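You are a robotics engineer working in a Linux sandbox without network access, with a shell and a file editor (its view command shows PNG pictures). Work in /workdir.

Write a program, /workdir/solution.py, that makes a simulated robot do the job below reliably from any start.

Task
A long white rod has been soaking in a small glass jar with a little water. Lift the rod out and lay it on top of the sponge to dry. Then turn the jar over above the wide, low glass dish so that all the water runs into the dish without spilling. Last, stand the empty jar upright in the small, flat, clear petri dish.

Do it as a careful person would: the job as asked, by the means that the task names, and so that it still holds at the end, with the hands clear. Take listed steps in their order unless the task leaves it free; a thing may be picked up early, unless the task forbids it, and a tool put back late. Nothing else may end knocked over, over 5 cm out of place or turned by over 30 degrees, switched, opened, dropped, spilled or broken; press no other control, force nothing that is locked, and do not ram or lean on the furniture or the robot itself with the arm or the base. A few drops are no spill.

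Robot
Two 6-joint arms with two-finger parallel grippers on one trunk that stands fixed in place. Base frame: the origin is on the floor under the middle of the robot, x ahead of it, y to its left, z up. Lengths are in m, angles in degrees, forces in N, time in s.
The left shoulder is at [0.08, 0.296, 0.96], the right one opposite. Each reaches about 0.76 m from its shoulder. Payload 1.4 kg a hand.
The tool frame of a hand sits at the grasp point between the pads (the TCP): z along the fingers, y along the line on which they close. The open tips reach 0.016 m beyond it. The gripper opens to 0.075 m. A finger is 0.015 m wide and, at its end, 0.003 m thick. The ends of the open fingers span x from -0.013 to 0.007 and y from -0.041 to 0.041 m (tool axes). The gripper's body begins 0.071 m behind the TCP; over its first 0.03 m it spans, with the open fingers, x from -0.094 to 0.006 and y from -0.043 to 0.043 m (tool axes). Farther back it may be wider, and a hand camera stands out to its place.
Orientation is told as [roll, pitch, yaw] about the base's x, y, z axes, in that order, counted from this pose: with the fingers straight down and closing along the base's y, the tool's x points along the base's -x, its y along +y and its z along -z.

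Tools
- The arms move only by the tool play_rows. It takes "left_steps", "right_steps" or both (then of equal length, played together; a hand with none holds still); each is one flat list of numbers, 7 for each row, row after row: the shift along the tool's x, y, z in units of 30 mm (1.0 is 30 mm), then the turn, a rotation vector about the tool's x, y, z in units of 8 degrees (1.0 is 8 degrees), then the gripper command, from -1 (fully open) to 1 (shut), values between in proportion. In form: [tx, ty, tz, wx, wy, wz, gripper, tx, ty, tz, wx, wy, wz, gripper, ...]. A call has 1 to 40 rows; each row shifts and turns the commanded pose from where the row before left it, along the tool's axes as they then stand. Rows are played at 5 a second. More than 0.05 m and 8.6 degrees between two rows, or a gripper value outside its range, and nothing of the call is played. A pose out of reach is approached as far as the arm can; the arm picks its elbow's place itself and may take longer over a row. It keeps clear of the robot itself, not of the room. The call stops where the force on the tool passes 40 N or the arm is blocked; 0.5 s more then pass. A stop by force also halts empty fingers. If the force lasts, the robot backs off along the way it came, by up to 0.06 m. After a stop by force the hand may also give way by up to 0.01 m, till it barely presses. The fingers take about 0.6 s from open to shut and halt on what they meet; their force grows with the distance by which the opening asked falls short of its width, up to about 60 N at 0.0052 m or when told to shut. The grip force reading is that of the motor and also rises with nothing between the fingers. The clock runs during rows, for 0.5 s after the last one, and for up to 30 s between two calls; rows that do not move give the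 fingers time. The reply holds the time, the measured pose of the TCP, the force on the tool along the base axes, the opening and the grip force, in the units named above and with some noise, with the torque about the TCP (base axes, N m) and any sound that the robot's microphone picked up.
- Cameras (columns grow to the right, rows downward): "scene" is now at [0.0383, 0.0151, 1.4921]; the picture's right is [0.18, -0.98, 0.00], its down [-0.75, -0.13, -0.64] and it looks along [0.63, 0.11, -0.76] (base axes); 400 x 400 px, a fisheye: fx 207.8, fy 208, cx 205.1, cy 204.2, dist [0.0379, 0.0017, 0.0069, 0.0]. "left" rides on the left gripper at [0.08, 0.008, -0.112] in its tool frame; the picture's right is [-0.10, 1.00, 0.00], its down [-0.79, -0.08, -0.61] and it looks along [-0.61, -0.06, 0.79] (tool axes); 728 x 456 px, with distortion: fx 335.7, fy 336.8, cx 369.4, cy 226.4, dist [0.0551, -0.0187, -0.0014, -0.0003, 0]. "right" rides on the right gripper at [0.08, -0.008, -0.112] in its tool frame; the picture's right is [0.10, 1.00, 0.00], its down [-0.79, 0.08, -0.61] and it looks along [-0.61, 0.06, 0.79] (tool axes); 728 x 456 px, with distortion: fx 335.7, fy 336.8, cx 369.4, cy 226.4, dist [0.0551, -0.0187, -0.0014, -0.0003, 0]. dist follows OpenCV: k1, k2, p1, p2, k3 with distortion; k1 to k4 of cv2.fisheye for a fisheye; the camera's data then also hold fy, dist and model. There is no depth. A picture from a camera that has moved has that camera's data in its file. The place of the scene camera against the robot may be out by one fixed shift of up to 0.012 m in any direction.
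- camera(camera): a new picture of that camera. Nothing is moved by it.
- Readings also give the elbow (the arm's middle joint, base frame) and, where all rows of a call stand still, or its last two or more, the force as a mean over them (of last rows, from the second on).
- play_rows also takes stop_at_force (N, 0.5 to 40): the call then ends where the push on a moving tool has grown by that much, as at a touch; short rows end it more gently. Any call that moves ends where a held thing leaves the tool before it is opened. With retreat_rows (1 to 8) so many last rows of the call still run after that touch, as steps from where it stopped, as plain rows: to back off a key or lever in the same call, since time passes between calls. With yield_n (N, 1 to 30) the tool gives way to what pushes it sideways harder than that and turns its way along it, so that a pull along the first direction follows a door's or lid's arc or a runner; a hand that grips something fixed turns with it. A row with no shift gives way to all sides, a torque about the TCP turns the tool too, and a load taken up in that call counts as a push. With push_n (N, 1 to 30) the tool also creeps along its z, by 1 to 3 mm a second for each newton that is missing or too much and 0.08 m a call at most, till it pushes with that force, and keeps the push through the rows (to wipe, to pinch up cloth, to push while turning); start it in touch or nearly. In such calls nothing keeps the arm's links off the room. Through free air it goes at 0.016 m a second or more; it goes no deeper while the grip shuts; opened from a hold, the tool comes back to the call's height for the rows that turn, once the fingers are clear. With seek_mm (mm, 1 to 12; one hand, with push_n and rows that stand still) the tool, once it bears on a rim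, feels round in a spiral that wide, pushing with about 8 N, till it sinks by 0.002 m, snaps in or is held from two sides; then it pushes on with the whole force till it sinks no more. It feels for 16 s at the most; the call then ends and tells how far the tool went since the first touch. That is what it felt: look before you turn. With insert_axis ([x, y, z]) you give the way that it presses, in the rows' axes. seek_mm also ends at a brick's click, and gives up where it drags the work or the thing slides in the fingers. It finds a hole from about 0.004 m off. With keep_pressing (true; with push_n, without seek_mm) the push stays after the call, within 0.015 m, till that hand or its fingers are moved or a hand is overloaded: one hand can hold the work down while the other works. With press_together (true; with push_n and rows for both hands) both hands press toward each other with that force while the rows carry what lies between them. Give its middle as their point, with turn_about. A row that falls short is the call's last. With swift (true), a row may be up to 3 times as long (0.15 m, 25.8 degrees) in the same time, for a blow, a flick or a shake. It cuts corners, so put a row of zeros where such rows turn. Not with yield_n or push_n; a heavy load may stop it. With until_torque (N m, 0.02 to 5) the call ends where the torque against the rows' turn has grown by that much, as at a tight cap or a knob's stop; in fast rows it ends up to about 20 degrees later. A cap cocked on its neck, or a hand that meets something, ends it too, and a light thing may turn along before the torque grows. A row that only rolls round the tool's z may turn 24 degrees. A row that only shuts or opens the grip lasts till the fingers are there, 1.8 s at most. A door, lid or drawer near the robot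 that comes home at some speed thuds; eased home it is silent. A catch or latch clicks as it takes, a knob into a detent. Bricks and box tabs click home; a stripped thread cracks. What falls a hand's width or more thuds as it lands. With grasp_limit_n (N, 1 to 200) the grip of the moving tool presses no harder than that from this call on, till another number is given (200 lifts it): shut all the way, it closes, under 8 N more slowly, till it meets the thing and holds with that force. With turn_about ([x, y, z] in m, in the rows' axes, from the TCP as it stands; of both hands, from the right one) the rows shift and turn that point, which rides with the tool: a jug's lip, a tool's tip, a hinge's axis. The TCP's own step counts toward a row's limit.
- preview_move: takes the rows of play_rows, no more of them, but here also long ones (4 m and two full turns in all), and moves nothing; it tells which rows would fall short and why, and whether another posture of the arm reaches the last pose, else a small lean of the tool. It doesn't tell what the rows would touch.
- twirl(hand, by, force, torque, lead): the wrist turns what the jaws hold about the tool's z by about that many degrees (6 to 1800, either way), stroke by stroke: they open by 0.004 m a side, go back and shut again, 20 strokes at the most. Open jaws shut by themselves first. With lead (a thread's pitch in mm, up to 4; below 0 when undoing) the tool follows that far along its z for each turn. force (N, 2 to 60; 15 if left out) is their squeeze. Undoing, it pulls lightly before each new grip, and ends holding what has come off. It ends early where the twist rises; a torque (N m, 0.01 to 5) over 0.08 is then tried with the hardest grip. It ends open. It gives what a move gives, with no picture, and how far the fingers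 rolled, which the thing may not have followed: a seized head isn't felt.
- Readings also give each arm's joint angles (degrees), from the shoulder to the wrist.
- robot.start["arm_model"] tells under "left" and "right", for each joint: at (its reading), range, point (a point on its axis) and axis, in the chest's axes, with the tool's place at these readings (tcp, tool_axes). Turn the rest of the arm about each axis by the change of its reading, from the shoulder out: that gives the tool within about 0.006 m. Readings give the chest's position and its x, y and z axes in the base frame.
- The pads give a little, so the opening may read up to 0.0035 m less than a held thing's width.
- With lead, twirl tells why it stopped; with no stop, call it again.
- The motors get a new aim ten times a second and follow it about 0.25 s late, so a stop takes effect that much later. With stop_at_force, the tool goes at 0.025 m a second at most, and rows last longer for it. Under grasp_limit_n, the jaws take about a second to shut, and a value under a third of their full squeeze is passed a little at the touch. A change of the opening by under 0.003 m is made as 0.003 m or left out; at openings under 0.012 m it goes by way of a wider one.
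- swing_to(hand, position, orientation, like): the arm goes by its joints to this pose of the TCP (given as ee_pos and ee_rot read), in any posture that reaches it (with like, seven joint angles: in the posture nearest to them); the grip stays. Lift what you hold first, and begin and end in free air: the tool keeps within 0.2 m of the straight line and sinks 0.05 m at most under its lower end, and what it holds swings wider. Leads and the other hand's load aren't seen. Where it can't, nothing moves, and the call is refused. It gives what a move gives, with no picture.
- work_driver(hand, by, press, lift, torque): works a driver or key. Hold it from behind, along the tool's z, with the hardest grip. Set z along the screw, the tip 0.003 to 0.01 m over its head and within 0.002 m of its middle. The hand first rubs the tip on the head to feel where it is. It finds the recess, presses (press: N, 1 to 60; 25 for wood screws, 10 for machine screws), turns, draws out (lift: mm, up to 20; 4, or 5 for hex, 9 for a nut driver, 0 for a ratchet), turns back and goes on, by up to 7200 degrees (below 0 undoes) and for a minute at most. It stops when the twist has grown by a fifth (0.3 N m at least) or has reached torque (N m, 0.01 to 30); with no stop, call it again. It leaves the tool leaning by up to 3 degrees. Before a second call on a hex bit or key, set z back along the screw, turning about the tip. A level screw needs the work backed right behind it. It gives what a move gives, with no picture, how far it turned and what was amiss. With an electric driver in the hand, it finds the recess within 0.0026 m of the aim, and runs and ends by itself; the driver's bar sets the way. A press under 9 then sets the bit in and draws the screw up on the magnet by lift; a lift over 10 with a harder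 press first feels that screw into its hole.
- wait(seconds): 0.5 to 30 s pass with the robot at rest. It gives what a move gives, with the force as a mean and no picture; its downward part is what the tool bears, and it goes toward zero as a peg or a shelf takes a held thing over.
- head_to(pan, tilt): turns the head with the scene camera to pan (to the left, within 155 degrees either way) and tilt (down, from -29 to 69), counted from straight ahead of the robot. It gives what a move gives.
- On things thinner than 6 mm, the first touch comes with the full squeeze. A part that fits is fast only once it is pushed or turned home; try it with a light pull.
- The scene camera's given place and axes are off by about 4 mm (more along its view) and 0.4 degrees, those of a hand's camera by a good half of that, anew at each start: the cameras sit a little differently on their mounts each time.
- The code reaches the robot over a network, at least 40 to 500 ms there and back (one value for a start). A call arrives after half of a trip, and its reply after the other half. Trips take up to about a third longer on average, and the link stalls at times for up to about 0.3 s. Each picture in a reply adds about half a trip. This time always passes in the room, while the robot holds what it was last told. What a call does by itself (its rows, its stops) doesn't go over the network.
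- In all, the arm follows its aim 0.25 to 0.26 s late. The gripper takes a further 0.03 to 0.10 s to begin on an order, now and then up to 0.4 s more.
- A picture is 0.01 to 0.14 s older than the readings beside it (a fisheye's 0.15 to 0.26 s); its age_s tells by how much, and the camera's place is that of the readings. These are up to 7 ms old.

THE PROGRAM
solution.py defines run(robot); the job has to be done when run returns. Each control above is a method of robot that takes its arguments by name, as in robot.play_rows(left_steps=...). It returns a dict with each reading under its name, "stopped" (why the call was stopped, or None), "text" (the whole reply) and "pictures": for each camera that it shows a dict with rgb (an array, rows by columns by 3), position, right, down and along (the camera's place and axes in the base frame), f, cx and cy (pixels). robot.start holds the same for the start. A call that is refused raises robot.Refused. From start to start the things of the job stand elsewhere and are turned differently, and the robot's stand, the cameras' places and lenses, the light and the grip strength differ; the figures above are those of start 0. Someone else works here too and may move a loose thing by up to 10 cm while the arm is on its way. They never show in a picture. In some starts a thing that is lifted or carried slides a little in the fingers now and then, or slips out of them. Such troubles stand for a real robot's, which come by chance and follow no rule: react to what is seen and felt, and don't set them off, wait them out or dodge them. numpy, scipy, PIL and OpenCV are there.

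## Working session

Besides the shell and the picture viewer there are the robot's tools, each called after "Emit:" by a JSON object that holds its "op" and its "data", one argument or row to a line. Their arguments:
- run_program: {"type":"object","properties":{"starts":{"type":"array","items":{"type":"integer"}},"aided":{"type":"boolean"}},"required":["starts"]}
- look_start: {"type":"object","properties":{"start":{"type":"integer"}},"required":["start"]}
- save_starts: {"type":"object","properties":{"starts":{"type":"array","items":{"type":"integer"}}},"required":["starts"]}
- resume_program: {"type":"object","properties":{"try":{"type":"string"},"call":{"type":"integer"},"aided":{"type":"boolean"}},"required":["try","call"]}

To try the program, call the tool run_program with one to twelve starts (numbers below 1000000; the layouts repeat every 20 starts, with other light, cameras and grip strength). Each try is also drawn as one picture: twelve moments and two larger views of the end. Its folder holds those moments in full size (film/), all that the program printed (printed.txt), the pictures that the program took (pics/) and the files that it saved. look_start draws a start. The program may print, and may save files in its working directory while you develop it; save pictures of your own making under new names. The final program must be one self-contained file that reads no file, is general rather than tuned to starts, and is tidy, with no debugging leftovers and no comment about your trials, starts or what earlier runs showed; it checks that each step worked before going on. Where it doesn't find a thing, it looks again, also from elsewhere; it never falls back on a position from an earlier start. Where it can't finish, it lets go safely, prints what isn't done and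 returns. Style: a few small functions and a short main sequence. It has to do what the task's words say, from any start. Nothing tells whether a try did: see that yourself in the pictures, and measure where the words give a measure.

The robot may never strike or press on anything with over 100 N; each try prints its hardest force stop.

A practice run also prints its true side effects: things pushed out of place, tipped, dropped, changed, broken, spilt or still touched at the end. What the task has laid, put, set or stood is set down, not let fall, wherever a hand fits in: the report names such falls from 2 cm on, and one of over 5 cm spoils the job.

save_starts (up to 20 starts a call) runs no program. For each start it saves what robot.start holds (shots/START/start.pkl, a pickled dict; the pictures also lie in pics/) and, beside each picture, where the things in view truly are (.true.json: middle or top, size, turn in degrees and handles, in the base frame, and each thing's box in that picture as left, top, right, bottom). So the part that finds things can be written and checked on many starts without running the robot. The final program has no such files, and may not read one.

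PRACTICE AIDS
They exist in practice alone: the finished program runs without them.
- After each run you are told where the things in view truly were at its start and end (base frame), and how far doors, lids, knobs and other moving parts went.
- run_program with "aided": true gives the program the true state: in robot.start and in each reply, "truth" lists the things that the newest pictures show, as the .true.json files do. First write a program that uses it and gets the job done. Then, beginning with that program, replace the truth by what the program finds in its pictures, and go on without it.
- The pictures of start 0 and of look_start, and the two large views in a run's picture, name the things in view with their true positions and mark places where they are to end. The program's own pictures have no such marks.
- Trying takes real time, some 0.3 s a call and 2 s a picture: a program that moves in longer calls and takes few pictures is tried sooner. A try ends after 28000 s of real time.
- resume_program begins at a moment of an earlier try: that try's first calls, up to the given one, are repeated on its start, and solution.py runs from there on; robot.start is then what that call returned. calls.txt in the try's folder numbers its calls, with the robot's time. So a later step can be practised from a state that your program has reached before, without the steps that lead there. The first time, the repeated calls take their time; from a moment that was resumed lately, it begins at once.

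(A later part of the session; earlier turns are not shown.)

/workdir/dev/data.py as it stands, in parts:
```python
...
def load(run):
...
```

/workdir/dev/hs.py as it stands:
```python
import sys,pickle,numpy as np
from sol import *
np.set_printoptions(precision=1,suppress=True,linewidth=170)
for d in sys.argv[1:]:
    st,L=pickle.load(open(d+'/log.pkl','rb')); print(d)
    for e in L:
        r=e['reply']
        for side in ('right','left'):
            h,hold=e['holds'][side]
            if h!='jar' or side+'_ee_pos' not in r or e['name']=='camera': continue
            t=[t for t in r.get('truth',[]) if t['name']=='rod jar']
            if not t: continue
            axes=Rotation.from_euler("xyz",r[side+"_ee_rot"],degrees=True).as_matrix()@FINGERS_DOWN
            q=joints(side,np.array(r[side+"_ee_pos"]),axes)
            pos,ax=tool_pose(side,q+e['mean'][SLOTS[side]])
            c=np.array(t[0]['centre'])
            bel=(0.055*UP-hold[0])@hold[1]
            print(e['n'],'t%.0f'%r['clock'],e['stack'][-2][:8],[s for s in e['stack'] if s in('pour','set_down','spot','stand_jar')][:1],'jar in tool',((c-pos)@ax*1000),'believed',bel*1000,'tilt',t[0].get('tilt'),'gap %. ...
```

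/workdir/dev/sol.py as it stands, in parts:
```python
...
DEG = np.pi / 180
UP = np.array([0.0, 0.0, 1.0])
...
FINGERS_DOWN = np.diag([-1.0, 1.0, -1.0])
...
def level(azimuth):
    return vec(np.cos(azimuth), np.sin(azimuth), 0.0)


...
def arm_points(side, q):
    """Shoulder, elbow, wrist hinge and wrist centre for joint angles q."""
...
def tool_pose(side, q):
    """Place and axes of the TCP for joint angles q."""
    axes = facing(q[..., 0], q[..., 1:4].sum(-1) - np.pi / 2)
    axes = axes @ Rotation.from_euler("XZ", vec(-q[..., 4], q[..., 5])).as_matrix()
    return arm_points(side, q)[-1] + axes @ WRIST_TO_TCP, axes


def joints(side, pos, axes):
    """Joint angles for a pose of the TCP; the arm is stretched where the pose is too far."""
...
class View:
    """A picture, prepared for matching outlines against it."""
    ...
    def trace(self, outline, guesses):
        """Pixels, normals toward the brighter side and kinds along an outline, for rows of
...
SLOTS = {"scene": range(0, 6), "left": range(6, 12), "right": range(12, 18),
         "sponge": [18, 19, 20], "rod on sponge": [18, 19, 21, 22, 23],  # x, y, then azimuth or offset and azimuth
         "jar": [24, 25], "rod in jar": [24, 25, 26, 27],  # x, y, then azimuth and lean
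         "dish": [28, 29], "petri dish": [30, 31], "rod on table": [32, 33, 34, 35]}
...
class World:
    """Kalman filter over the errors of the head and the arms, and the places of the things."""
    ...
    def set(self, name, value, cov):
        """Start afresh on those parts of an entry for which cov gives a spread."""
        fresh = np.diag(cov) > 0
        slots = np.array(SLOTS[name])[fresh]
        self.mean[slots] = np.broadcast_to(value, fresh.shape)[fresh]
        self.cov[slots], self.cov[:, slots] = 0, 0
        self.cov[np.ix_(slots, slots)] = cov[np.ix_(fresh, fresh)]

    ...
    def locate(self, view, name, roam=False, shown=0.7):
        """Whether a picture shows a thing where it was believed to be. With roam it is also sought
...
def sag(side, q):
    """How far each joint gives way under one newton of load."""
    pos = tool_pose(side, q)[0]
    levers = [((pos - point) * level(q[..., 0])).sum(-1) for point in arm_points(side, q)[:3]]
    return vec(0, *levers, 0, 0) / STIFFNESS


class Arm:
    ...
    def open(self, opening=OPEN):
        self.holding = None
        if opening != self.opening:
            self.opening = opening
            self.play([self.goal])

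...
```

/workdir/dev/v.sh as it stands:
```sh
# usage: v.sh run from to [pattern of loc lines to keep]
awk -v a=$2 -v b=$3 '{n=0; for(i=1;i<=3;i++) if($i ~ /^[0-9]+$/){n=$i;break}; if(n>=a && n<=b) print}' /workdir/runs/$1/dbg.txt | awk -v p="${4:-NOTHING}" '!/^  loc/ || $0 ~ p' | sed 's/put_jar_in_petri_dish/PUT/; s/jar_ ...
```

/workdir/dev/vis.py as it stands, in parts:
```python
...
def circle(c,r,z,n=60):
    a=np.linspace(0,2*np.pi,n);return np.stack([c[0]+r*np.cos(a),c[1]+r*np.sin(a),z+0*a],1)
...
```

View /tmp/a.png

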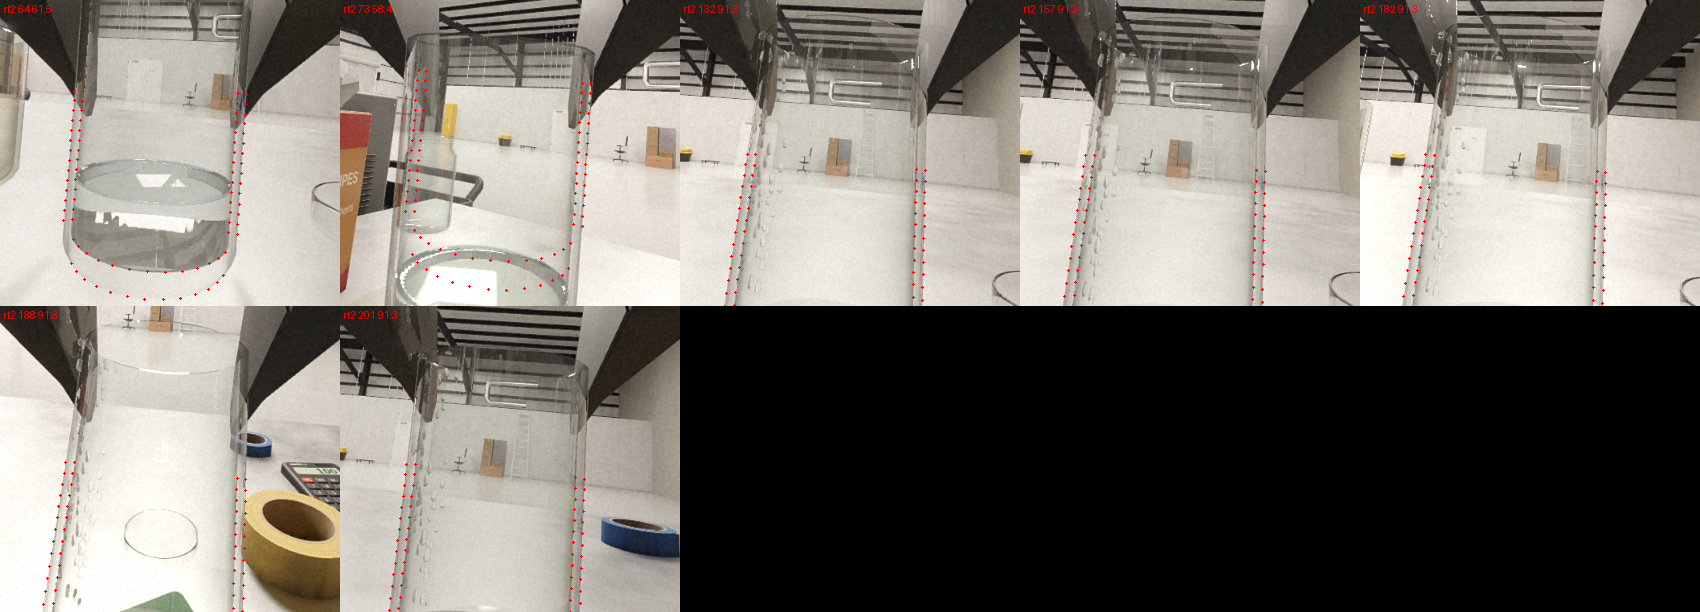

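```bash
cd /workdir/dev; python3 hs.py ../runs/030_start2 | tail -n +17 | awk '{print $1,$2,$4,$8,$9,$10,$11,$12,$(NF-5),$(NF-4),$(NF-3),$(NF-2),$NF}' | awk 'NR%3==0' | head -20; for s in 3 5 8 10 17; do echo $s; python3 hs.py ../runs/030_start$s | tail -n +2 | sed 's/.*jar in tool//; s/believed.*tilt/t/; s/F.*//' | awk 'NR%4==1' | tr -s ' ' | tr '\n' ';'; echo; done; for s in 5 8; do sh v.sh 030_start$s 0 400 "right petri" | sed -n '/PUT>stand_jar$/,/IS_IN/p' | head -48; done
```

```text
86 t238 ['set_down'] [56.8 1.8 -4.2] believed [ tilt 9 gap 58.2 48.7
135 t362 [] [30.7 0.5 7.1] believed [33.6 tilt 0 gap 62.7 55.9
138 t372 ['set_down'] [36. -0.6 7.4] believed [33.6 tilt 1 gap 62.7 56.0
160 t427 [] [31.9 -1.8 8.5] believed [34.1 tilt 0 gap 63.6 55.8
163 t437 ['set_down'] [38.4 0.1 8.7] believed [34.1 tilt 1 gap 63.6 55.3
185 t493 ['spot'] [33.9 0.6 4.2] believed [34.4 tilt 26 gap 62.7 55.9
194 t513 ['stand_jar'] [42.1 -4.4 14.8] believed [34.3 tilt 4 gap 62.3 54.7
200 t529 ['stand_jar'] [47.7 -5.8 17. ] believed tilt 5 gap 62.3 54.6
204 t537 ['stand_jar'] [47.3 -5.2 17.3] believed [33.4 tilt 1 gap 62.3 54.2
3
 [ 2.5 -3.4 4.8] t 1 gap 64.8 ; [12.5 2. 10.1] t 20 gap 64.8 ; [16.9 2.3 4.3] t 99 gap 64.8 ; [ 7.6 -0.3 6.6] t 1 gap 64.8 ; [ 7.3 -1.5 6.1] t 1 gap 64.8 ; [32. -1.7 12.7] t 27 gap 62.6 ; [41.6 -6.3 15.9] t 1 gap 62.6 ; [41.4 -7.5 15.5] t 0 gap 62.6 ;
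5
 [-0.1 -9.5 11.4] t 1 gap 62.6 ; [ 8.3 -9. 12.9] t 8 gap 62.3 ; [29.8 -6.6 19.3] t 45 gap 62.3 ; [30.5 7.4 15.8] t 136 gap 62.3 ; [19.1 -5.6 25.2] t 0 gap 62.3 ; [18.8 -5.4 27.6] t 0 gap 62.3 ;
8
 [ 3.9 -5.5 4.4] t 0 gap 62.4 ; [ 7.3 -3.2 2. ] t 15 gap 62.4 ; [14. -4.7 5.2] t 45 gap 62.4 ; [12. -4.8 1.4] t 7 gap 62.4 ; [ 9.4 0.1 11.1] t 0 gap 62.4 ; [-4. 0.7 7.1] t 0 gap 61.6 ; [14.9 -1.2 4.1] t 1 gap 61.6 ; [-0.1 0.6 5.6] t 1 gap 62.4 ; [-1.4 -1.5 5.8] t 1 gap 62.4 ; [-3.5 2.5 6.5] t 1 gap 62.4 ;
10
 [ 8.1 4.9 -7.2] t 0 gap 62.5 ; [13.7 11.7 -3.3] t 4 gap 62.5 ; [-0.6 -9.6 5.8] t 135 gap 62.5 ; [14.3 3.3 -2.3] t 1 gap 62.5 ; [14.4 1.4 -3. ] t 1 gap 62.5 ;
17
 [14.2 6.2 2.6] t 1 gap 62.9 ; [14.2 7.9 3.1] t 20 gap 62.9 ; [18. 8.2 7.3] t 45 gap 62.9 ; [22.1 5.7 7. ] t 1 gap 62.7 ; [20.8 8. 1.8] t 1 gap 62.7 ;
== 90 205.6 PUT>stand_jar
 gauge 90 [0.53] None hold [ 5.5 -0.7 75.1] pitch 41.8 roll 0.1 jar at [ 0.416 -0.205 1.099] tilt 11.0
 ~ 91 rod jar [0.598, -0.167, 0.991] tilt 0
 ~ 92 rod jar [0.596, -0.168, 0.991] tilt 1
 settle 91 1 left [-0.2 1.1 3.9] q [15. 26. 73. 27. -2. 0.]
 loc 93 right petri dish OK [0.9] [ 0.619 -0.157] [-13. 3.]
 ~ 94 rod jar [0.634, -0.159, 0.958] tilt 0
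 ~ 95 rod jar [0.634, -0.159, 0.955] tilt 1
 settle 94 1 left [0.3 0.5 1.2] q [15. 36. 67. 24. -2. 0.]
 settle 95 0 left [0.3 0.5 1.2] q [15. 36. 67. 24. -2. 0.]
 loc 96 right petri dish OK [0.84] [ 0.619 -0.157] [-13. 3.]
 gauge 97 [0.66] None hold [ 5.9 -0.5 75.1] pitch 41.1 roll 0.0 jar at [ 0.618 -0.157 0.966] tilt 0.4
 ~ 98 rod jar [0.635, -0.159, 0.943] tilt 0
 settle 98 0 left [ 0.6 0.3 -1.7] q [15. 36. 70. 20. -2. 0.]
== 99 221.6 PUT>stand_jar>set_down
 ~ 99 rod jar [0.643, -0.157, 0.94] tilt 2
 ~ 99 tri dish [0.641, -0.158, 0.887] tilt 0
 ~ 101 rod jar [0.644, -0.157, 0.939] tilt 0
 ~ 101 tri dish [0.639, -0.158, 0.887] tilt 0
== 103 232.6 IS_IN>find>spot
== 92 207.1 PUT>stand_jar
 gauge 92 [0.58] None hold [ 4.9 0.8 67.8] pitch 37.3 roll 0.2 jar at [ 0.416 -0.266 1.099] tilt 16.9
 ~ 93 rod jar [0.592, -0.25, 0.988] tilt 1
 settle 93 0 left [-1.4 0.8 -4.6] q [ 5. 21. 87. 16. 1. 0.]
 loc 94 right petri dish OK [0.57] [ 0.628 -0.25 ] [-6. -3.]
 ~ 95 rod jar [0.636, -0.247, 0.961] tilt 0
 settle 95 0 left [ 1. 0.7 -1.4] q [ 5. 31. 79. 13. 1. 0.]
 settle 95 0 left [ 1. 0.7 -1.4] q [ 5. 31. 79. 13. 1. 0.]
 loc 96 right petri dish OK [0.6] [ 0.628 -0.25 ] [-6. -3.]
 gauge 97 [0.53] None hold [ 5.6 1.3 67.7] pitch 37.5 roll 0.2 jar at [ 0.628 -0.25 0.963] tilt 0.0
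 ~ 98 rod jar [0.636, -0.247, 0.955] tilt 0
 settle 98 0 left [-0.9 0.7 -0.4] q [ 5. 31. 80. 12. 1. 0.]
== 99 220.1 PUT>stand_jar>set_down
 ~ 99 rod jar [0.636, -0.247, 0.941] tilt 0
 ~ 100 rod jar [0.635, -0.247, 0.939] tilt 0
== 103 230.8 IS_IN>find>spot
== 262 546.7 PUT>stand_jar
 gauge 262 [0.46] None hold [ 6. -1. 62.4] pitch 30.6 roll 0.7 jar at [ 0.434 -0.265 1.115] tilt 18.9
 ~ 263 rod jar [0.585, -0.255, 0.976] tilt 1
 settle 263 0 left [-0.6 0.9 -3.3] q [ 4. 18. 99. 1. 2. 0.]
 loc 264 right petri dish OK [0.51] [ 0.627 -0.251] [-7. -2.]
 ~ 265 rod jar [0.63, -0.252, 0.957] tilt 0
 settle 265 0 left [-0.4 1.2 -0.1] q [ 5. 28. 90. -1. 2. 0.]
 settle 265 0 left [-0.4 1.2 -0.1] q [ 5. 28. 90. -1. 2. 0.]
 loc 266 right petri dish OK [0.46] [ 0.627 -0.251] [-7. -2.]
 gauge 267 [0.48] None hold [ 7.2 -0.4 70. ] pitch 29.8 roll 0.9 jar at [ 0.626 -0.252 0.956] tilt 0.5
 ~ 268 rod jar [0.632, -0.252, 0.96] tilt 1
 settle 268 1 left [ 0.9 -0.2 1.4] q [ 5. 28. 90. -2. 2. 0.]
== 270 560.8 PUT>stand_jar>set_down
 ~ 270 rod jar [0.633, -0.252, 0.942] tilt 1
 ~ 271 rod jar [0.63, -0.252, 0.939] tilt 1
== 274 571.5 IS_IN>find>spot
== 306 628.5 PUT>stand_jar
 gauge 306 [0.53] None hold [ 3.7 0.9 60.9] pitch 35.9 roll -0.0 jar at [ 0.369 -0.338 1.124] tilt 18.3
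 ~ 307 rod jar [0.6, -0.258, 0.994] tilt 1
 settle 307 0 left [-0.4 -1.8 -3. ] q [ 5. 22. 88. 13. 0. 0.]
 loc 308 right petri dish OK [0.56] [ 0.632 -0.253] [-6. -4.]
 ~ 309 rod jar [0.643, -0.251, 0.966] tilt 1
 settle 309 0 left [-0. -0.9 -2.2] q [ 5. 32. 80. 10. 0. 0.]
 settle 309 0 left [-0. -0.9 -2.2] q [ 5. 32. 80. 10. 0. 0.]
 loc 310 right petri dish OK [0.61] [ 0.632 -0.253] [-6. -4.]
 gauge 311 [0.5] None hold [ 3.5 0.7 54.4] pitch 34.9 roll 0.4 jar at [ 0.632 -0.255 0.968] tilt 1.3
 ~ 312 rod jar [0.643, -0.25, 0.953] tilt 1
 ~ 313 rod jar [0.641, -0.25, 0.949] tilt 1
 ~ 314 rod jar [0.641, -0.249, 0.951] tilt 1
 ~ 315 rod jar [0.642, -0.249, 0.954] tilt 1
 settle 312 3 left [ 0.2 0.2 -1.2] q [ 5. 32. 84. 5. 1. 0.]
== 316 646.5 PUT>stand_jar>set_down
```

```bash
cd /workdir/dev; cat > ds.py <<'E'
"""records: one per picture of the logged runs (new program)"""
import pickle,glob,re,numpy as np,sol
from sol import *
NM={'sponge':'sponge','jar':'rod jar','dish':'crystallising dish','petri dish':'petri dish','rod':'white stirring rod'}
def qof(r,side):
    axes=Rotation.from_euler("xyz",r[side+"_ee_rot"],degrees=True).as_matrix()@FINGERS_DOWN
    return joints(side,np.array(r[side+"_ee_pos"]),axes)
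def records(d,every=False):
    st,L=pickle.load(open(d+'/log.pkl','rb'))
    q={};gap={};T={}
    def note(r):
        for side in ('left','right'):
            if side+'_ee_pos' in r: q[side]=qof(r,side);gap[side]=r[side+'_finger_gap']
        for t in r.get('truth',[]):
            for k,n in NM.items():
                if t['name']==n: T[k]=t
    note(st)
    for i,e in enumerate(L):
        note(e['reply'])
        if e['name']=='camera' or every:
            c=e['args'].get('camera'); nxt=L[min(i+1,len(L)-1)]
            yield dict(run=d,n=e['n'],name=e['name'],cam=c,pic=e['reply']['pictures'][c] if c else None,q=q.get(c),qs=dict(q),gap=dict(gap),stack=e['stack'],mean=e['mean'],cov=e['cov'],mean2=nxt['mean'],cov2=nxt['cov'],known=e['known'],known2=nxt['known'],holds=e['holds'],holds2=nxt['holds'],T=dict(T),reply=e['reply'])
def world(r,after=False):
    w=World();w.mean[:]=r['mean2' if after else 'mean'];w.cov[:]=r['cov2' if after else 'cov'];w.known=set(r['known2' if after else 'known']);return w
def draw(v,outline,g,im=None,col=(255,0,0),scale=1):
    im=np.ascontiguousarray(v.lens['rgb'] if im is None else im).copy()
    if im.shape[0]==v.lens['rgb'].shape[0] and scale>1: im=cv2.resize(im,None,fx=scale,fy=scale,interpolation=cv2.INTER_CUBIC)
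    for u in v.trace(outline,g[None])[0][0]:
        if np.isfinite(u).all() and abs(u).max()<1e4: cv2.circle(im,(int(round((u[0]+.5)*scale-.5)),int(round((u[1]+.5)*scale-.5))),1,col,-1)
    return im
def up(v,im): return im if v.name=='scene' else im[::-1,::-1]
E
cat > fe.py <<'E'
"""per picture arm errors with the things pinned to the truth"""
import sys
from ds import *
from multiprocessing import Pool
def one(d):
    out=[];prev={}
    for r in records(d):
        if r['cam']=='scene' or 'gauge_jar' in r['stack']: continue
        side=r['cam'];w=world(r,True);v=View(side,r['pic'],r['q']);held=r['holds'][side][0]
        w.set(side,prev.get(side,w[side]),np.diag(np.array([.8,.8,1,1.5,1.2,1.2])*DEG)**2)
        seen=[]
        for n in ('sponge','dish','jar','petri dish'):
            if n==held or n not in r['T'] or n not in w.known: continue
            p=list(r['T'][n]['centre'][:2])+([w['sponge'][2]] if n=='sponge' else [])
            w.set(n,p,np.diag([.0005,.0005,.03][:len(p)])**2)
            if w.locate(v,n,shown=.6): seen.append(n)
        if len(seen)>=2:
            prev[side]=w[side];s=SLOTS[side]
            out.append(dict(run=d,n=r['n'],side=side,q=r['q'],e=w[side],cov=w.cov[np.ix_(s,s)],held=held,seen=seen,est=r['mean2'][s]))
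    return out
if __name__=='__main__':
    with Pool(2) as p: R=sum(p.map(one,sys.argv[1:]),[])
    pickle.dump(R,open('fe.pkl','wb'));print(len(R))
E
OMP_NUM_THREADS=1 timeout 550 python3 fe.py ../runs/029_start0 ../runs/029_start1 ../runs/030_start*; python3 - <<'E'
import pickle,numpy as np
np.set_printoptions(precision=1,suppress=True,linewidth=170)
R=pickle.load(open('/workdir/dev/fe.pkl','rb'))
for run in ('030_start5','030_start10'):
  for r in R:
    if r['run'].endswith(run): print(r['n'],r['held'],len(r['seen']),np.degrees(r['q']).round(),'e',np.degrees(r['e']),'sd',np.degrees(np.sqrt(np.diag(r['cov'])))[1:4],'est',np.degrees(r['est']))
E
```

```text
249
5 None 3 [ 26. -12.  89.  65.  -0.   0.] e [-0.9  2.8 -3.2  5.9  0.8 -0. ] sd [0.4 0.7 0.6] est [-0.1  2.8 -2.6  5.4  1.   0.6]
8 None 4 [29. 12. 65. 62. -1. -1.] e [-1.5  3.2 -3.4  5.5  1.6 -0.8] sd [0.4 0.7 0.5] est [-0.5  2.3 -2.9  6.1  1.3 -0.2]
11 None 4 [ 3. -6. 80. 65. -1.  0.] e [-0.8  3.7 -3.2  4.8  1.9 -0.2] sd [0.4 0.6 0.5] est [-0.2  1.8 -2.3  5.9  1.6  0.1]
14 None 2 [43. 31. 38. 65. -2.  0.] e [-1.9  3.2 -3.7  5.8  1.9 -1.1] sd [0.4 0.8 0.5] est [-1.   1.8 -2.   5.8  1.7 -0.1]
17 None 3 [28. 17. 58. 63. -2.  0.] e [-1.5  2.7 -4.1  6.7  1.7 -1.7] sd [0.4 0.7 0.5] est [-0.9  1.7 -2.4  6.3  2.  -0.7]
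20 None 2 [28. 17. 59. 62. -2.  1.] e [-1.3  2.5 -4.3  7.1  1.4 -1.8] sd [0.4 0.7 0.5] est [-0.8  1.9 -2.6  6.5  2.  -0.7]
23 None 4 [17.  5. 69. 65. -2.  1.] e [-0.8  2.6 -4.5  7.   1.  -0.8] sd [0.4 0.7 0.5] est [-0.7  1.9 -2.7  6.5  2.  -0.6]
35 rod 3 [ 25.  29.  59.  72.  -5. 104.] e [-1.9  3.6 -3.9  5.   1.8 -1.6] sd [0.3 0.7 0.5] est [-1.   1.5 -1.2  5.   1.9 -1. ]
39 rod 2 [14. 31. 75. 54. -3. 94.] e [-1.5  3.7 -4.2  4.9  1.8 -0.7] sd [0.3 0.6 0.6] est [-1.   1.8 -1.7  4.9  1.8 -0.5]
47 None 4 [ 27. -15.  92.  62.  -2.   0.] e [-2.1  3.6 -3.7  5.9  2.1 -1.1] sd [0.4 0.6 0.5] est [-1.   1.3 -1.2  5.5  1.9 -0.4]
50 None 3 [28. 18. 57. 63. -1.  0.] e [-1.7  2.8 -4.1  6.6  1.8 -1.6] sd [0.4 0.7 0.5] est [-0.9  1.1 -1.3  5.7  2.  -0.7]
52 None 2 [28. 31. 71. 23. -2.  0.] e [-2.   2.3 -3.3  7.1  2.2 -0.4] sd [0.3 0.5 0.4] est [-0.9  1.4 -1.3  5.5  2.  -0.4]
57 None 2 [28. 39. 64. 22. -2.  0.] e [-2.1  2.5 -3.4  6.8  2.5 -0.3] sd [0.2 0.5 0.4] est [-0.8  1.6 -1.5  5.4  2.  -0.5]
89 jar 2 [16.  3. 75. 60. -2.  0.] e [-1.5  3.6 -3.3  4.9  2.4 -0.9] sd [0.4 0.7 0.5] est [-0.7  1.7 -1.8  5.7  2.2 -0.3]
105 None 4 [15.  6. 72. 60. -2.  0.] e [-1.4  3.7 -3.5  4.9  2.2 -0.7] sd [0.4 0.6 0.5] est [-0.9  1.5 -1.6  5.9  2.3  0.1]
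108 None 4 [15.  3. 75. 60. -2. -0.] e [-1.4  3.8 -3.5  4.9  2.1 -0.6] sd [0.4 0.6 0.5] est [-0.9  1.6 -1.4  5.6  2.3  0.1]
111 None 4 [ 4. -6. 79. 65. -2. -0.] e [-1.3  4.1 -3.1  4.5  2.5 -0.4] sd [0.4 0.7 0.5] est [-0.9  1.6 -1.4  5.6  2.5 -0.1]
114 None 4 [18.  2. 76. 60. -3.  0.] e [-1.8  3.6 -3.2  4.8  2.3 -0.9] sd [0.4 0.6 0.5] est [-1.1  1.4 -1.1  5.3  2.2 -0. ]
117 None 4 [ 27. -14.  90.  62.  -2.   0.] e [-2.3  3.4 -2.7  5.   2.5 -1.4] sd [0.4 0.6 0.5] est [-1.1  1.2 -1.   5.4  2.3 -0.3]
5 None 3 [38. -4. 83. 64. -0.  0.] e [ 0.  -0.7  0.1  0.2  0.7  4.2] sd [0.3 0.6 0.5] est [-0.6 -0.4 -0.1 -0.1  0.4  3.6]
8 None 4 [30. 15. 62. 67. -0. -4.] e [ 0.3 -0.7  0.6 -0.4  0.3  4.5] sd [0.3 0.6 0.4] est [-0.4  0.1 -0.1 -0.7  0.4  3.9]
11 None 4 [ 10. -10.  83.  72.  -0.  -4.] e [ 0.2 -1.   0.3 -0.3  0.1  4.6] sd [0.3 0.5 0.4] est [-0.4  0.3 -0.7 -0.7  0.3  4.3]
14 None 2 [41. 35. 33. 73. -0. -4.] e [ 0.5 -0.6  1.2 -0.7 -0.2  5.3] sd [0.4 0.8 0.5] est [-0.7  0.6 -0.4 -0.7  0.6  4.2]
17 None 4 [27. 24. 49. 72. -1. -4.] e [ 0.6 -1.1  1.6 -1.1 -0.3  4.9] sd [0.4 0.7 0.4] est [-0.3  0.6 -0.5 -0.9  0.3  4.3]
20 None 4 [26. 24. 48. 73. -0. -4.] e [ 0.7 -1.4  2.1 -1.4 -0.4  5. ] sd [0.4 0.7 0.5] est [-0.2  0.5 -0.5 -0.9  0.2  4.3]
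23 None 4 [16. 11. 61. 73. -0. -4.] e [ 0.6 -1.6  2.1 -1.5 -0.2  4.9] sd [0.3 0.6 0.4] est [-0.2  0.5 -0.5 -1.1  0.2  4.4]
50 None 4 [39. -3. 81. 66. -1. -4.] e [ 0.8 -1.4  1.6 -1.  -0.1  4.8] sd [0.3 0.6 0.4] est [-0.8  0.1  0.1 -1.   0.8  3.6]
53 None 4 [27. 25. 47. 73. -1. -4.] e [ 0.7 -1.4  2.  -1.2 -0.3  5. ] sd [0.4 0.7 0.5] est [-0.2  0.2  0.1 -1.2  0.1  4.4]
55 None 2 [26. 31. 78. 16. -0. -5.] e [ 0.4 -0.8  2.1 -2.   0.1  4.8] sd [0.2 0.5 0.5] est [-0.6  0.9 -0.3 -1.7  1.4  4.3]
57 None 2 [26. 39. 69. 17. -1. -4.] e [ 0.5 -0.8  2.3 -2.2 -1.5  5.7] sd [0.2 0.4 0.4] est [-0.8  1.  -0.5 -1.7  1.1  4. ]
79 jar 3 [23.  0. 78. 66. -1. -4.] e [ 0.9 -1.6  1.5 -0.8 -0.6  5.1] sd [0.3 0.6 0.5] est [-0.5  0.6 -0.9 -0.5  0.5  4.1]
82 jar 2 [23. 16. 96. 13. -1. -4.] e [ 0.7 -1.4  1.8 -0.9 -0.8  4.4] sd [0.3 0.5 0.6] est [-0.2  0.6 -0.6 -0.5  0.1  4.1]
86 jar 2 [23. 27. 88. 10. -0. -4.] e [ 0.5 -0.9  1.7 -1.2 -0.4  4.4] sd [0.3 0.5 0.5] est [-0.2  0.6 -0.7 -0.4  0.2  4.1]
96 None 4 [23.  0. 79. 66. -0. -4.] e [ 0.6 -1.3  1.1 -0.7 -0.2  4.8] sd [0.3 0.5 0.4] est [-0.1  0.5 -0.9 -0.5  0.1  4.4]
99 None 4 [10. -9. 82. 71. -0. -4.] e [ 0.4 -1.5  0.7 -0.3 -0.2  4.8] sd [0.4 0.5 0.4] est [-0.1  0.3 -0.8 -0.7  0.1  4.5]
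102 None 4 [25. -0. 79. 65.  0. -4.] e [ 0.5 -1.2  0.7 -0.3 -0.3  5. ] sd [0.3 0.6 0.4] est [-0.2  0.4 -0.8 -0.4 -0.   4.5]
105 None 3 [36. -8. 81. 71.  0. -4.] e [ 0.9 -1.1  0.6 -0.2 -0.4  5.2] sd [0.3 0.6 0.5] est [-0.2  0.3 -0.7 -0.4  0.   4.5]
108 None 4 [26.  9. 62. 74. -0. -4.] e [ 0.9 -1.   0.6 -0.3 -0.5  5. ] sd [0.4 0.7 0.5] est [-0.   0.4 -0.8 -0.5  0.   4.4]
111 None 3 [-1.  1. 72. 71. -0. -4.] e [-0.1 -1.   0.7 -0.7  0.3  4.5] sd [0.4 0.7 0.5] est [-0.   0.4 -0.7 -0.9  0.1  4.8]
114 None 3 [22.  6. 73. 66. -0. -5.] e [ 0.4 -1.1  0.9 -0.5 -0.2  4.8] sd [0.3 0.6 0.5] est [-0.2  0.4 -0.6 -0.7 -0.   4.6]
117 None 3 [29. 14. 63. 68.  0. -4.] e [ 0.4 -1.   1.  -0.5 -0.2  4.8] sd [0.3 0.6 0.5] est [-0.2  0.4 -0.6 -0.6  0.   4.4]
120 None 4 [18.  2. 72. 71. -0. -4.] e [ 0.6 -1.2  0.7 -0.3 -0.2  4.8] sd [0.3 0.6 0.4] est [-0.2  0.4 -0.7 -0.6  0.3  4.4]
123 None 4 [25. -1. 80. 65. -0. -4.] e [ 0.4 -1.2  0.8 -0.4 -0.2  4.9] sd [0.3 0.5 0.4] est [-0.2  0.3 -0.6 -0.6  0.   4.5]
126 None 3 [36. -8. 82. 71.  0. -4.] e [ 0.8 -1.2  0.7 -0.2 -0.4  5. ] sd [0.3 0.6 0.5] est [-0.2  0.3 -0.5 -0.5  0.   4.4]
129 None 4 [26.  9. 61. 74.  0. -4.] e [ 0.8 -1.1  0.7 -0.3 -0.5  5. ] sd [0.4 0.6 0.5] est [-0.1  0.3 -0.7 -0.5  0.   4.5]
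132 None 3 [-1.  1. 73. 70. -0. -4.] e [ 0.  -1.1  0.8 -0.8  0.2  4.4] sd [0.4 0.7 0.5] est [-0.1  0.3 -0.7 -0.7  0.1  4.8]
135 None 4 [22. -0. 79. 66.  0. -5.] e [ 0.2 -1.2  0.7 -0.4 -0.1  4.7] sd [0.3 0.5 0.4] est [-0.1  0.2 -0.6 -0.6 -0.1  4.6]
138 None 4 [38. -3. 82. 66.  0. -4.] e [ 0.5 -1.2  0.9 -0.4  0.   4.8] sd [0.3 0.6 0.4] est [-0.2  0.2 -0.3 -0.6  0.1  4.4]
```

```bash
cd /workdir/dev; sed -i 's/est=r\[.mean2.\]\[s\]))/est=r["mean2"][s],prior=pm))/; s/        seen=\[\]/        seen=[];pm=w[side]/' fe.py; OMP_NUM_THREADS=1 timeout 550 python3 fe.py ../runs/029_start0 ../runs/029_start1 ../runs/030_start*; cat > fm.py <<'E'
import pickle,numpy as np
from sol import *
np.set_printoptions(precision=1,suppress=True,linewidth=170)
R=pickle.load(open('fe.pkl','rb'))
P=np.diag(np.array([.8,.8,1,1.5,1.2,1.2])*DEG)**2;Pi=np.linalg.inv(P)
def jac(side,q):
    p,a=tool_pose(side,q);J=[]
    for j in range(6):
        d=np.zeros(6);d[j]=1e-5;p2,a2=tool_pose(side,q+d)
        J.append(np.r_[p2-p,Rotation.from_matrix(a2@a.T).as_rotvec()]/1e-5)
    return np.array(J).T,p,a
def feats(r,model):
    q=r['q']+r['e'];J,p,a=jac(r['side'],q);Ji=np.linalg.inv(J);F=[np.eye(6)];S=[[2*DEG]*6]
    if 'm' in model:
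        F.append(Ji@np.block([[a,0*a],[0*a,a]]));S.append([.003]*3+[.3*DEG]*3)
    if 'b' in model:
        F.append(Ji[:,:3]);S.append([.005]*3)
    if 'g' in model:
        pts=arm_points(r['side'],q);out=level(q[0]);hand=p-0.13*a[:,2]
        lev=[((hand-x)@out) for x in pts[:3]]
        f=np.zeros((6,3));f[1,0],f[2,1],f[3,2]=lev[0]-.4,lev[1]-.3,lev[2]-.08
        F.append(f);S.append([5*DEG,5*DEG,20*DEG])
    if 'l' in model:
        F.append((sag(r['side'],q)*(2 if r['held']=='jar' else 0))[:,None]);S.append([.5])
    if 's' in model:
        F.append(np.diag(r['q']-np.array([25,20,70,40,0,0])*DEG));S.append([.02]*6)
    return np.hstack(F),np.concatenate(S),J
for model in ('','m','b','mb','mg','ml','mgl','ms','mbgls'):
    tot=[];coef=[];res=[]
    for run in sorted({(r['run'],r['side']) for r in R}):
        rs=[r for r in R if (r['run'],r['side'])==run]
        if len(rs)<10: continue
        A=0;b=0;D=[]
        for r in rs:
            Ci=np.linalg.inv(r['cov']);H=Ci-Pi;h=Ci@r['e']-Pi@r['prior'];F,S,J=feats(r,model)
            A=A+F.T@H@F;b=b+F.T@h;D.append((F,H,h,J))
        x=np.linalg.solve(A+np.diag(S**-2.),b);coef.append(x)
        for F,H,h,J in D:
            d=np.linalg.solve(H+Pi,h-H@F@x);tot.append(d@(H+Pi)@d);res.append(J@d)
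    res=np.array(res)
    print(model.ljust(6),'chi2 mean %.1f med %.1f'%(np.mean(tot),np.median(tot)),'rms mm',res[:,:3].std(0)*1e3,'deg',np.degrees(res[:,3:].std(0)))
    if model in('mgl','mb'):
        for x in coef: print('     ',np.degrees(x[:6]),x[6:9]*1e3,np.degrees(x[9:12]),np.degrees(x[12:15]) if model=='mgl' else x[12:15]*1e3,'%.2f'%x[-1])
E
python3 fm.py
```

```text
249
       chi2 mean 107.7 med 81.0 rms mm [3.1 2.3 2.5] deg [0.3 0.3 0.3]
m      chi2 mean 67.0 med 45.4 rms mm [2.  1.8 1.7] deg [0.3 0.2 0.3]
b      chi2 mean 65.2 med 45.5 rms mm [1.8 1.7 1.8] deg [0.3 0.2 0.3]
mb     chi2 mean 31.0 med 22.6 rms mm [1.6 1.2 1.4] deg [0.3 0.2 0.3]
      [-0.3  0.8 -1.3  2.2  1.5 -0.2] [-1.1 -1.  -9.5] [-0.  -0.4  0. ] [  9.5  -0.  -10.8] -0.01
      [ 0.1  0.6 -0.5  3.1  0.5 -2.1] [ 1.9 -2.4 -3.7] [-0.1 -0.3 -0. ] [13.4 -0.2 -3.7] -0.00
      [ 0.1  1.  -0.3 -1.5  0.9  4.5] [10.7  6.2  2. ] [0.6 0.  0.1] [ 0.5 -8.2 11.6] 0.01
      [ 0.9  1.1 -0.1 -0.1 -2.2  0.2] [ 3.   1.1 -6.9] [ 0.2 -0.4 -0. ] [ 1.9 -0.1  5.3] 0.01
      [ 0.   0.2 -0.9  1.6  0.6  1.4] [ 2.2  2.5 -9.8] [ 0.2 -0.4  0. ] [ 6.3 -2.5 -8.7] -0.01
      [ 0.1  1.3 -1.1  0.6 -0.2 -1.1] [-4.4  3.1 -4.8] [ 0.2 -0.4 -0. ] [ 1.  -0.4  0.1] 0.00
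      [-0.5  1.1 -0.7  5.4  2.4 -0.1] [ -1.7  -0.8 -13.5] [ 0.4 -0.1  0. ] [22.4 -4.4 -9.4] -0.01
      [ 0.1  0.4 -0.   3.9 -0.2 -0.1] [ 3.9  2.6 -6.9] [ 0.6 -0.7 -0. ] [19.1 -2.  -1. ] -0.00
mg     chi2 mean 58.1 med 38.0 rms mm [1.7 1.7 1.6] deg [0.3 0.2 0.3]
ml     chi2 mean 66.5 med 43.2 rms mm [2.  1.8 1.7] deg [0.3 0.2 0.3]
mgl    chi2 mean 57.6 med 35.8 rms mm [1.7 1.7 1.6] deg [0.3 0.2 0.3]
      [-0.8  1.1 -1.4  1.7  1.3 -0.5] [1.4 1.3 1.9] [-0.2  0.1 -0. ] [ 0.1  4.7 -2. ] -0.02
      [-0.7  2.3 -3.4  3.8  0.5 -2.5] [2.9 0.4 4.9] [-0.2  0.2 -0.1] [ -1.7  13.9 -13.9] 0.00
      [ 0.1  0.2 -0.1 -1.5  1.   4.6] [ 6.1 -1.1 -2. ] [0.7 0.8 0.1] [ 1.9  0.6 -5. ] 0.04
      [ 0.8  0.1 -0.5  0.4 -1.7  0.1] [2.1 1.2 0.2] [ 0.8  0.8 -0. ] [ 3.   9.  -8.7] -0.01
      [-0.2 -0.1 -0.2  1.   0.7  1.3] [ 4.2  0.7 -1.1] [ 0.3 -0.1  0. ] [ 1.3  3.8 -2.7] 0.04
      [ 0.  -0.3  1.1 -1.2 -0.  -1.1] [-5.6  3.  -1.1] [ 0.5  0.6 -0. ] [ 4.6 -0.8 -8.9] 0.02
      [-1.8  4.8 -5.7  6.4  2.1 -0.8] [ 1.3  0.6 -5.3] [-0.1  0.1 -0. ] [ -5.   11.7 -12. ] -0.02
      [-0.9  1.8 -3.9  6.1 -0.3 -0.7] [4.  5.8 6.6] [ 0.2  1.6 -0.1] [-2.1 12.3 23.3] -0.01
ms     chi2 mean 34.5 med 27.1 rms mm [1.4 1.3 1.4] deg [0.3 0.2 0.3]
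mbgls  chi2 mean 23.7 med 18.0 rms mm [1.2 1.1 1.2] deg [0.2 0.2 0.3]
```

```bash
cd /workdir/dev; cat > fm2.py <<'E'
import pickle,numpy as np
from sol import *
np.set_printoptions(precision=1,suppress=True,linewidth=170)
R=pickle.load(open('fe.pkl','rb'))
for run in sorted({(r['run'],r['side']) for r in R}):
    rs=[r for r in R if (r['run'],r['side'])==run]
    print(run)
    G={}
    for r in rs:
        p,a=tool_pose(r['side'],r['q']);p2,a2=tool_pose(r['side'],r['q']+r['e']);out=level(r['q'][0]);B=np.array([out,np.cross(UP,out),UP])
        pitch=np.degrees(-np.arcsin(a[2,2]));k=('rod' if r['held']=='rod' else 'jar' if r['held'] else 'free','low' if p[2]<1.03 else 'high')
        G.setdefault(k,[]).append(np.r_[B@(p2-p)*1e3,np.degrees(B@Rotation.from_matrix(a2@a.T).as_rotvec()),pitch])
    for k,v in sorted(G.items()): print('   ',k,len(v),np.mean(v,0),'sd',np.std(v,0))
E
python3 fm2.py
```

```text
('../runs/029_start0', 'right')
    ('free', 'high') 13 [-0.8  0.9 -3.2  0.8  1.3  0.4 52.7] sd [0.9 1.5 1.8 0.2 0.2 0.2 0.3]
    ('free', 'low') 2 [ 0.8 -3.  -7.4  0.1  1.5  1.2 38.3] sd [0.5 0.  0.1 0.4 0.1 0.3 0.2]
    ('jar', 'high') 1 [ 0.5  1.  -2.7  0.9  1.5  0.8 51.2] sd [0. 0. 0. 0. 0. 0. 0.]
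    ('rod', 'low') 2 [ 0.3 -1.1 -5.   0.7  0.6  0.2 73.6] sd [0.6 0.1 0.4 0.2 0.3 0.1 0.7]
('../runs/029_start1', 'right')
    ('free', 'high') 14 [-1.9 -5.1 -9.  -1.   2.9  1.9 51.3] sd [1.4 2.  1.8 0.4 0.2 0.2 1.2]
    ('free', 'low') 1 [  1.   -7.3 -14.8  -2.    2.8   1.4  30.8] sd [0. 0. 0. 0. 0. 0. 0.]
    ('jar', 'high') 1 [-0.4 -3.2 -8.7 -1.1  2.9  2.  50.2] sd [0. 0. 0. 0. 0. 0. 0.]
    ('rod', 'high') 1 [ -3.2  -2.9 -12.   -0.8   2.5   1.8  66.3] sd [0. 0. 0. 0. 0. 0. 0.]
    ('rod', 'low') 1 [-4.4 -0.7 -9.2 -0.5  2.4  1.4 67.4] sd [0. 0. 0. 0. 0. 0. 0.]
('../runs/030_start10', 'right')
    ('free', 'high') 24 [-2.7  6.4  2.4  2.7 -0.8 -3.5 54.4] sd [1.  1.3 1.1 0.2 0.2 0.2 0.7]
    ('free', 'low') 2 [-1.5  6.6 -2.1  3.9 -0.8 -3.1 35. ] sd [0.2 1.  0.4 0.1 0.1 0.8 0.2]
    ('jar', 'high') 1 [-4.   7.8  2.   2.5 -1.  -3.5 54.5] sd [0. 0. 0. 0. 0. 0. 0.]
    ('jar', 'low') 2 [-4.2  7.2  0.4  3.3 -0.5 -2.4 35.5] sd [0.7 0.  0.8 0.1 0.1 0.1 0.1]
('../runs/030_start17', 'right')
    ('free', 'high') 15 [-6.2  2.9  5.2 -2.3  0.4 -1.1 53.1] sd [3.  1.9 2.6 0.3 0.3 0.3 1.5]
    ('free', 'low') 1 [-0.6  6.7 -3.5 -2.7  1.1 -1.4 31.1] sd [0. 0. 0. 0. 0. 0. 0.]
    ('jar', 'high') 1 [-4.   1.9  3.5 -2.1  0.2 -1.2 52.5] sd [0. 0. 0. 0. 0. 0. 0.]
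    ('jar', 'low') 1 [-2.3  3.4 -0.6 -1.1  0.9 -2.1 29.7] sd [0. 0. 0. 0. 0. 0. 0.]
    ('rod', 'high') 1 [-4.1 -0.7  3.  -1.8  0.6 -0.5 53. ] sd [0. 0. 0. 0. 0. 0. 0.]
    ('rod', 'low') 2 [-0.1 -0.5  1.1 -2.3  0.2 -0.2 68.9] sd [0.4 2.3 0.4 0.1 0.1 0.  0.2]
('../runs/030_start2', 'left')
    ('free', 'high') 4 [ 3.4 -4.1  7.1  4.7 -2.1 -1.9 52.3] sd [0.6 1.1 0.6 0.1 0.2 0.3 2.8]
('../runs/030_start2', 'right')
    ('free', 'high') 25 [-7.5  2.4  0.6  1.   0.5 -1.1 54.7] sd [0.9 1.3 1.  0.2 0.2 0.3 2.3]
    ('free', 'low') 6 [-6.4  1.6 -6.4  1.2  0.2  0.1 26.5] sd [0.5 1.1 0.9 0.1 0.1 0.7 4.4]
    ('jar', 'high') 4 [-6.9  2.4 -1.   1.1  0.6 -0.9 51.1] sd [0.5 0.9 0.5 0.1 0.2 0.1 0.6]
    ('rod', 'high') 1 [-4.7 -1.6 -0.1  0.9  0.3 -1.4 68.8] sd [0. 0. 0. 0. 0. 0. 0.]
    ('rod', 'low') 1 [-4.9 -4.9 -0.6  0.9  0.4 -1.5 70. ] sd [0. 0. 0. 0. 0. 0. 0.]
('../runs/030_start3', 'left')
    ('free', 'high') 4 [ -3.3   9.7 -12.2   0.8   3.4   0.   49.6] sd [0.6 1.9 1.  0.1 0.1 0.2 2.5]
    ('free', 'low') 1 [  0.4   8.4 -16.    0.7   3.5   1.3  31. ] sd [0. 0. 0. 0. 0. 0. 0.]
    ('jar', 'high') 3 [-1.4  4.6 -9.1  0.2  3.9  0.2 49.3] sd [0.8 1.3 1.3 0.1 0.1 0.3 0.4]
('../runs/030_start3', 'right')
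    ('free', 'high') 15 [ 1.5  3.7  1.7 -1.4 -0.2  0.5 53. ] sd [1.  0.5 1.7 0.2 0.1 0.2 1.9]
    ('free', 'low') 2 [ 0.2  4.2 -0.4 -1.5  0.2 -0.3 24.7] sd [0.1 0.4 0.  0.3 0.3 0.  0.2]
    ('jar', 'high') 3 [ 0.3  3.   3.7 -1.3 -0.2  0.4 53.8] sd [0.7 0.5 0.4 0.1 0.  0.2 0.5]
    ('rod', 'low') 2 [-0.3  5.3 -3.8 -1.1  0.8  1.3 64.7] sd [0.5 1.2 2.3 0.1 0.3 0.3 0. ]
('../runs/030_start5', 'right')
    ('free', 'high') 14 [ -6.2  -5.2 -11.1   0.9   5.4   0.4  48.4] sd [4.2 3.2 3.5 0.5 0.2 0.3 1.6]
    ('free', 'low') 2 [-10.4 -14.2 -19.6   1.2   6.    0.1  34.2] sd [0.4 0.3 1.2 0.1 0.1 0.1 0.1]
    ('jar', 'high') 1 [ -2.3  -4.2 -14.1   1.3   5.3   0.7  47.1] sd [0. 0. 0. 0. 0. 0. 0.]
    ('rod', 'high') 1 [ -5.5  -9.9 -13.7   1.3   4.8   0.2  69.2] sd [0. 0. 0. 0. 0. 0. 0.]
    ('rod', 'low') 1 [ -3.1  -7.9 -11.9   1.5   4.4  -0.3  69.5] sd [0. 0. 0. 0. 0. 0. 0.]
('../runs/030_start8', 'right')
    ('free', 'high') 66 [-5.6 -1.3 -6.7 -1.1  3.5 -0.7 50.5] sd [1.2 2.6 1.5 0.4 0.3 0.2 0.6]
    ('free', 'low') 2 [ -1.8  -5.9 -15.5  -0.4   3.5  -0.7  33.1] sd [0.4 0.3 0.5 0.2 0.5 0.6 0.1]
    ('jar', 'high') 4 [-4.3  1.6 -8.6 -0.8  3.4 -0.6 49.6] sd [0.9 1.2 0.4 0.1 0.2 0.2 2.1]
    ('rod', 'high') 1 [  1.7  -5.6 -12.8  -0.9   3.6  -0.4  46.9] sd [0. 0. 0. 0. 0. 0. 0.]
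```

```bash
cd /workdir/dev; python3 - <<'E'
s=open('fm.py').read()
s=s.replace("    if 'b' in model:","""    if 'M' in model:
        F.append(Ji@np.block([[a,0*a],[0*a,a]]));S.append([.02]*3+[3*DEG]*3)
    if 'B' in model:
        F.append(Ji[:,:3]);S.append([.02]*3)
    if 'r' in model:
        out=level(q[0]);F.append(Ji[:,:3]@np.array([out,np.cross(UP,out),UP]).T);S.append([.02]*3)
    if 'T' in model:
        F.append(Ji[:,3:]);S.append([3*DEG]*3)
    if 'b' in model:""")
s=s.replace("for model in ('','m','b','mb','mg','ml','mgl','ms','mbgls'):","for model in ('M','B','r','T','mT','mB','mr','MB','mBg','mBl','mBs','mBT','MBTgls'):")
s=s[:s.index("    if model in('mgl'")]+"""    if model in('mB','M','mT'):
        for x in coef: print('     ',np.degrees(x[:6]),x[6:9]*1e3,np.degrees(x[9:12]),x[12:15]*(1e3 if model=='mB' else 57.3))
"""
open('fm.py','w').write(s)
E
python3 fm.py
```

```text
M      chi2 mean 66.9 med 44.6 rms mm [2.  1.8 1.7] deg [0.3 0.2 0.3]
      [-0.8  1.4 -1.4  1.5  1.4 -0.1] [ 1.3  0.7 -0.9] [-0.2 -0.1 -0.3] []
      [-0.8  1.8 -1.2  1.9  0.7 -0.8] [ 2.1 -0.9 -2.4] [-0.1  0.4 -1.8] []
      [-0.   0.9 -1.  -2.8  2.6  1.4] [15.7 -2.4 -6.2] [2.3 2.3 3.2] []
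      [ 0.7  1.1 -0.4 -0.4 -2.1  0. ] [ 1.5  1.4 -9.2] [0.2 0.1 0. ] []
      [-0.2  0.6 -0.6  0.8  0.6  0.4] [ 4.2  1.8 -5.9] [ 0.1 -0.5  0.9] []
      [ 0.   1.3 -1.2  0.6 -0.2 -0.3] [-4.5  2.5 -4.8] [ 0.2 -0.4 -0.8] []
      [-1.8  2.7 -2.6  4.6  2.  -0.2] [-0.4  1.2 -2.6] [-0.2  1.  -0.5] []
      [-1.1  1.6 -0.7  1.8  0.6 -0.3] [-0.7  3.7 -6.5] [ 1.   1.1 -0.6] []
B      chi2 mean 65.1 med 45.3 rms mm [1.8 1.7 1.8] deg [0.3 0.2 0.3]
r      chi2 mean 85.4 med 54.3 rms mm [2.3 2.  2. ] deg [0.3 0.2 0.3]
T      chi2 mean 73.8 med 50.2 rms mm [2.5 2.  2.1] deg [0.3 0.3 0.3]
mT     chi2 mean 43.0 med 29.3 rms mm [1.9 1.8 1.6] deg [0.3 0.2 0.3]
      [-0.8  1.3 -1.6  2.3  1.7  0.3] [-0.3  0.2  2.1] [-0.1  0.7  0. ] [-0.4 -1.8  0.4]
      [-0.9  1.2 -0.8  2.5  1.  -1.7] [1.3 1.2 2.1] [ 0.3  0.9 -0. ] [-0.1 -1.5  0.8]
      [ 0.   0.9 -1.2 -1.3  1.3  4.9] [11.  -1.4 -4.7] [-0.1  0.3  0.1] [-1.3  0.1 -0.2]
      [ 0.6  0.6 -0.  -0.1 -1.   0.1] [ 1.9  0.4 -6.6] [ 0.2  0.  -0. ] [-0.9 -0.9 -0.5]
      [-0.4  0.6 -0.5  1.1  1.3  2.1] [ 2.9 -0.  -5.9] [ 0.2 -0.1  0. ] [-0.7 -1.1  0.5]
      [ 0.   0.6 -0.5  0.7  0.4 -0.6] [-4.6  1.7 -1. ] [ 0.1 -0.  -0. ] [-0.6 -1.4  0. ]
      [-2.   2.2 -2.1  4.8  2.1  2.4] [-0.1  0.6  0.6] [0.9 1.5 0. ] [-0.9 -1.6  3.5]
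      [-0.5  1.  -0.4  3.4 -0.4  0.5] [-5.1  2.4  0.8] [ 1.1  2.2 -0. ] [ 0.6 -2.7  1.3]
mB     chi2 mean 31.0 med 22.6 rms mm [1.6 1.2 1.4] deg [0.3 0.2 0.3]
      [-0.2  0.8 -1.4  2.3  1.4 -0.2] [ -1.4  -1.1 -10.3] [-0.  -0.3  0. ] [  9.7   0.1 -12.1]
      [ 0.1  0.6 -0.6  3.2  0.5 -2.1] [ 1.8 -2.5 -3.9] [-0.1 -0.3 -0. ] [13.6 -0.2 -4.2]
      [ 0.1  1.  -0.1 -1.5  0.9  4.5] [11.5  6.1  3.1] [ 0.6 -0.   0.1] [ 0.4 -8.2 13.7]
      [ 0.9  1.1 -0.1 -0.1 -2.2  0.2] [ 3.1  1.  -6.7] [ 0.2 -0.4 -0. ] [ 1.8 -0.1  5.8]
      [ 0.   0.1 -0.9  1.6  0.6  1.4] [  2.1   2.6 -10. ] [ 0.2 -0.4  0. ] [ 6.4 -2.6 -9.2]
      [ 0.1  1.3 -1.1  0.6 -0.2 -1.1] [-4.4  3.1 -4.8] [ 0.2 -0.4 -0. ] [ 1.  -0.4  0.1]
      [-0.5  1.1 -0.7  5.4  2.4 -0.1] [ -2.1  -0.9 -14.3] [ 0.4 -0.   0. ] [ 22.9  -4.4 -10.8]
      [ 0.1  0.4 -0.   3.9 -0.2 -0. ] [ 3.9  2.6 -7. ] [ 0.6 -0.7 -0. ] [19.2 -2.  -1.1]
mr     chi2 mean 59.7 med 38.5 rms mm [1.9 1.8 1.7] deg [0.3 0.2 0.3]
MB     chi2 mean 31.0 med 22.4 rms mm [1.6 1.2 1.4] deg [0.3 0.2 0.3]
mBg    chi2 mean 26.0 med 19.6 rms mm [1.3 1.2 1.2] deg [0.3 0.2 0.3]
mBl    chi2 mean 30.4 med 22.0 rms mm [1.5 1.2 1.4] deg [0.3 0.2 0.3]
mBs    chi2 mean 25.2 med 19.1 rms mm [1.2 1.1 1.2] deg [0.3 0.2 0.3]
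mBT    chi2 mean 24.5 med 17.1 rms mm [1.5 1.1 1.3] deg [0.2 0.2 0.3]
MBTgls chi2 mean 18.7 med 12.1 rms mm [1.2 1.  1.1] deg [0.2 0.2 0.3]
```

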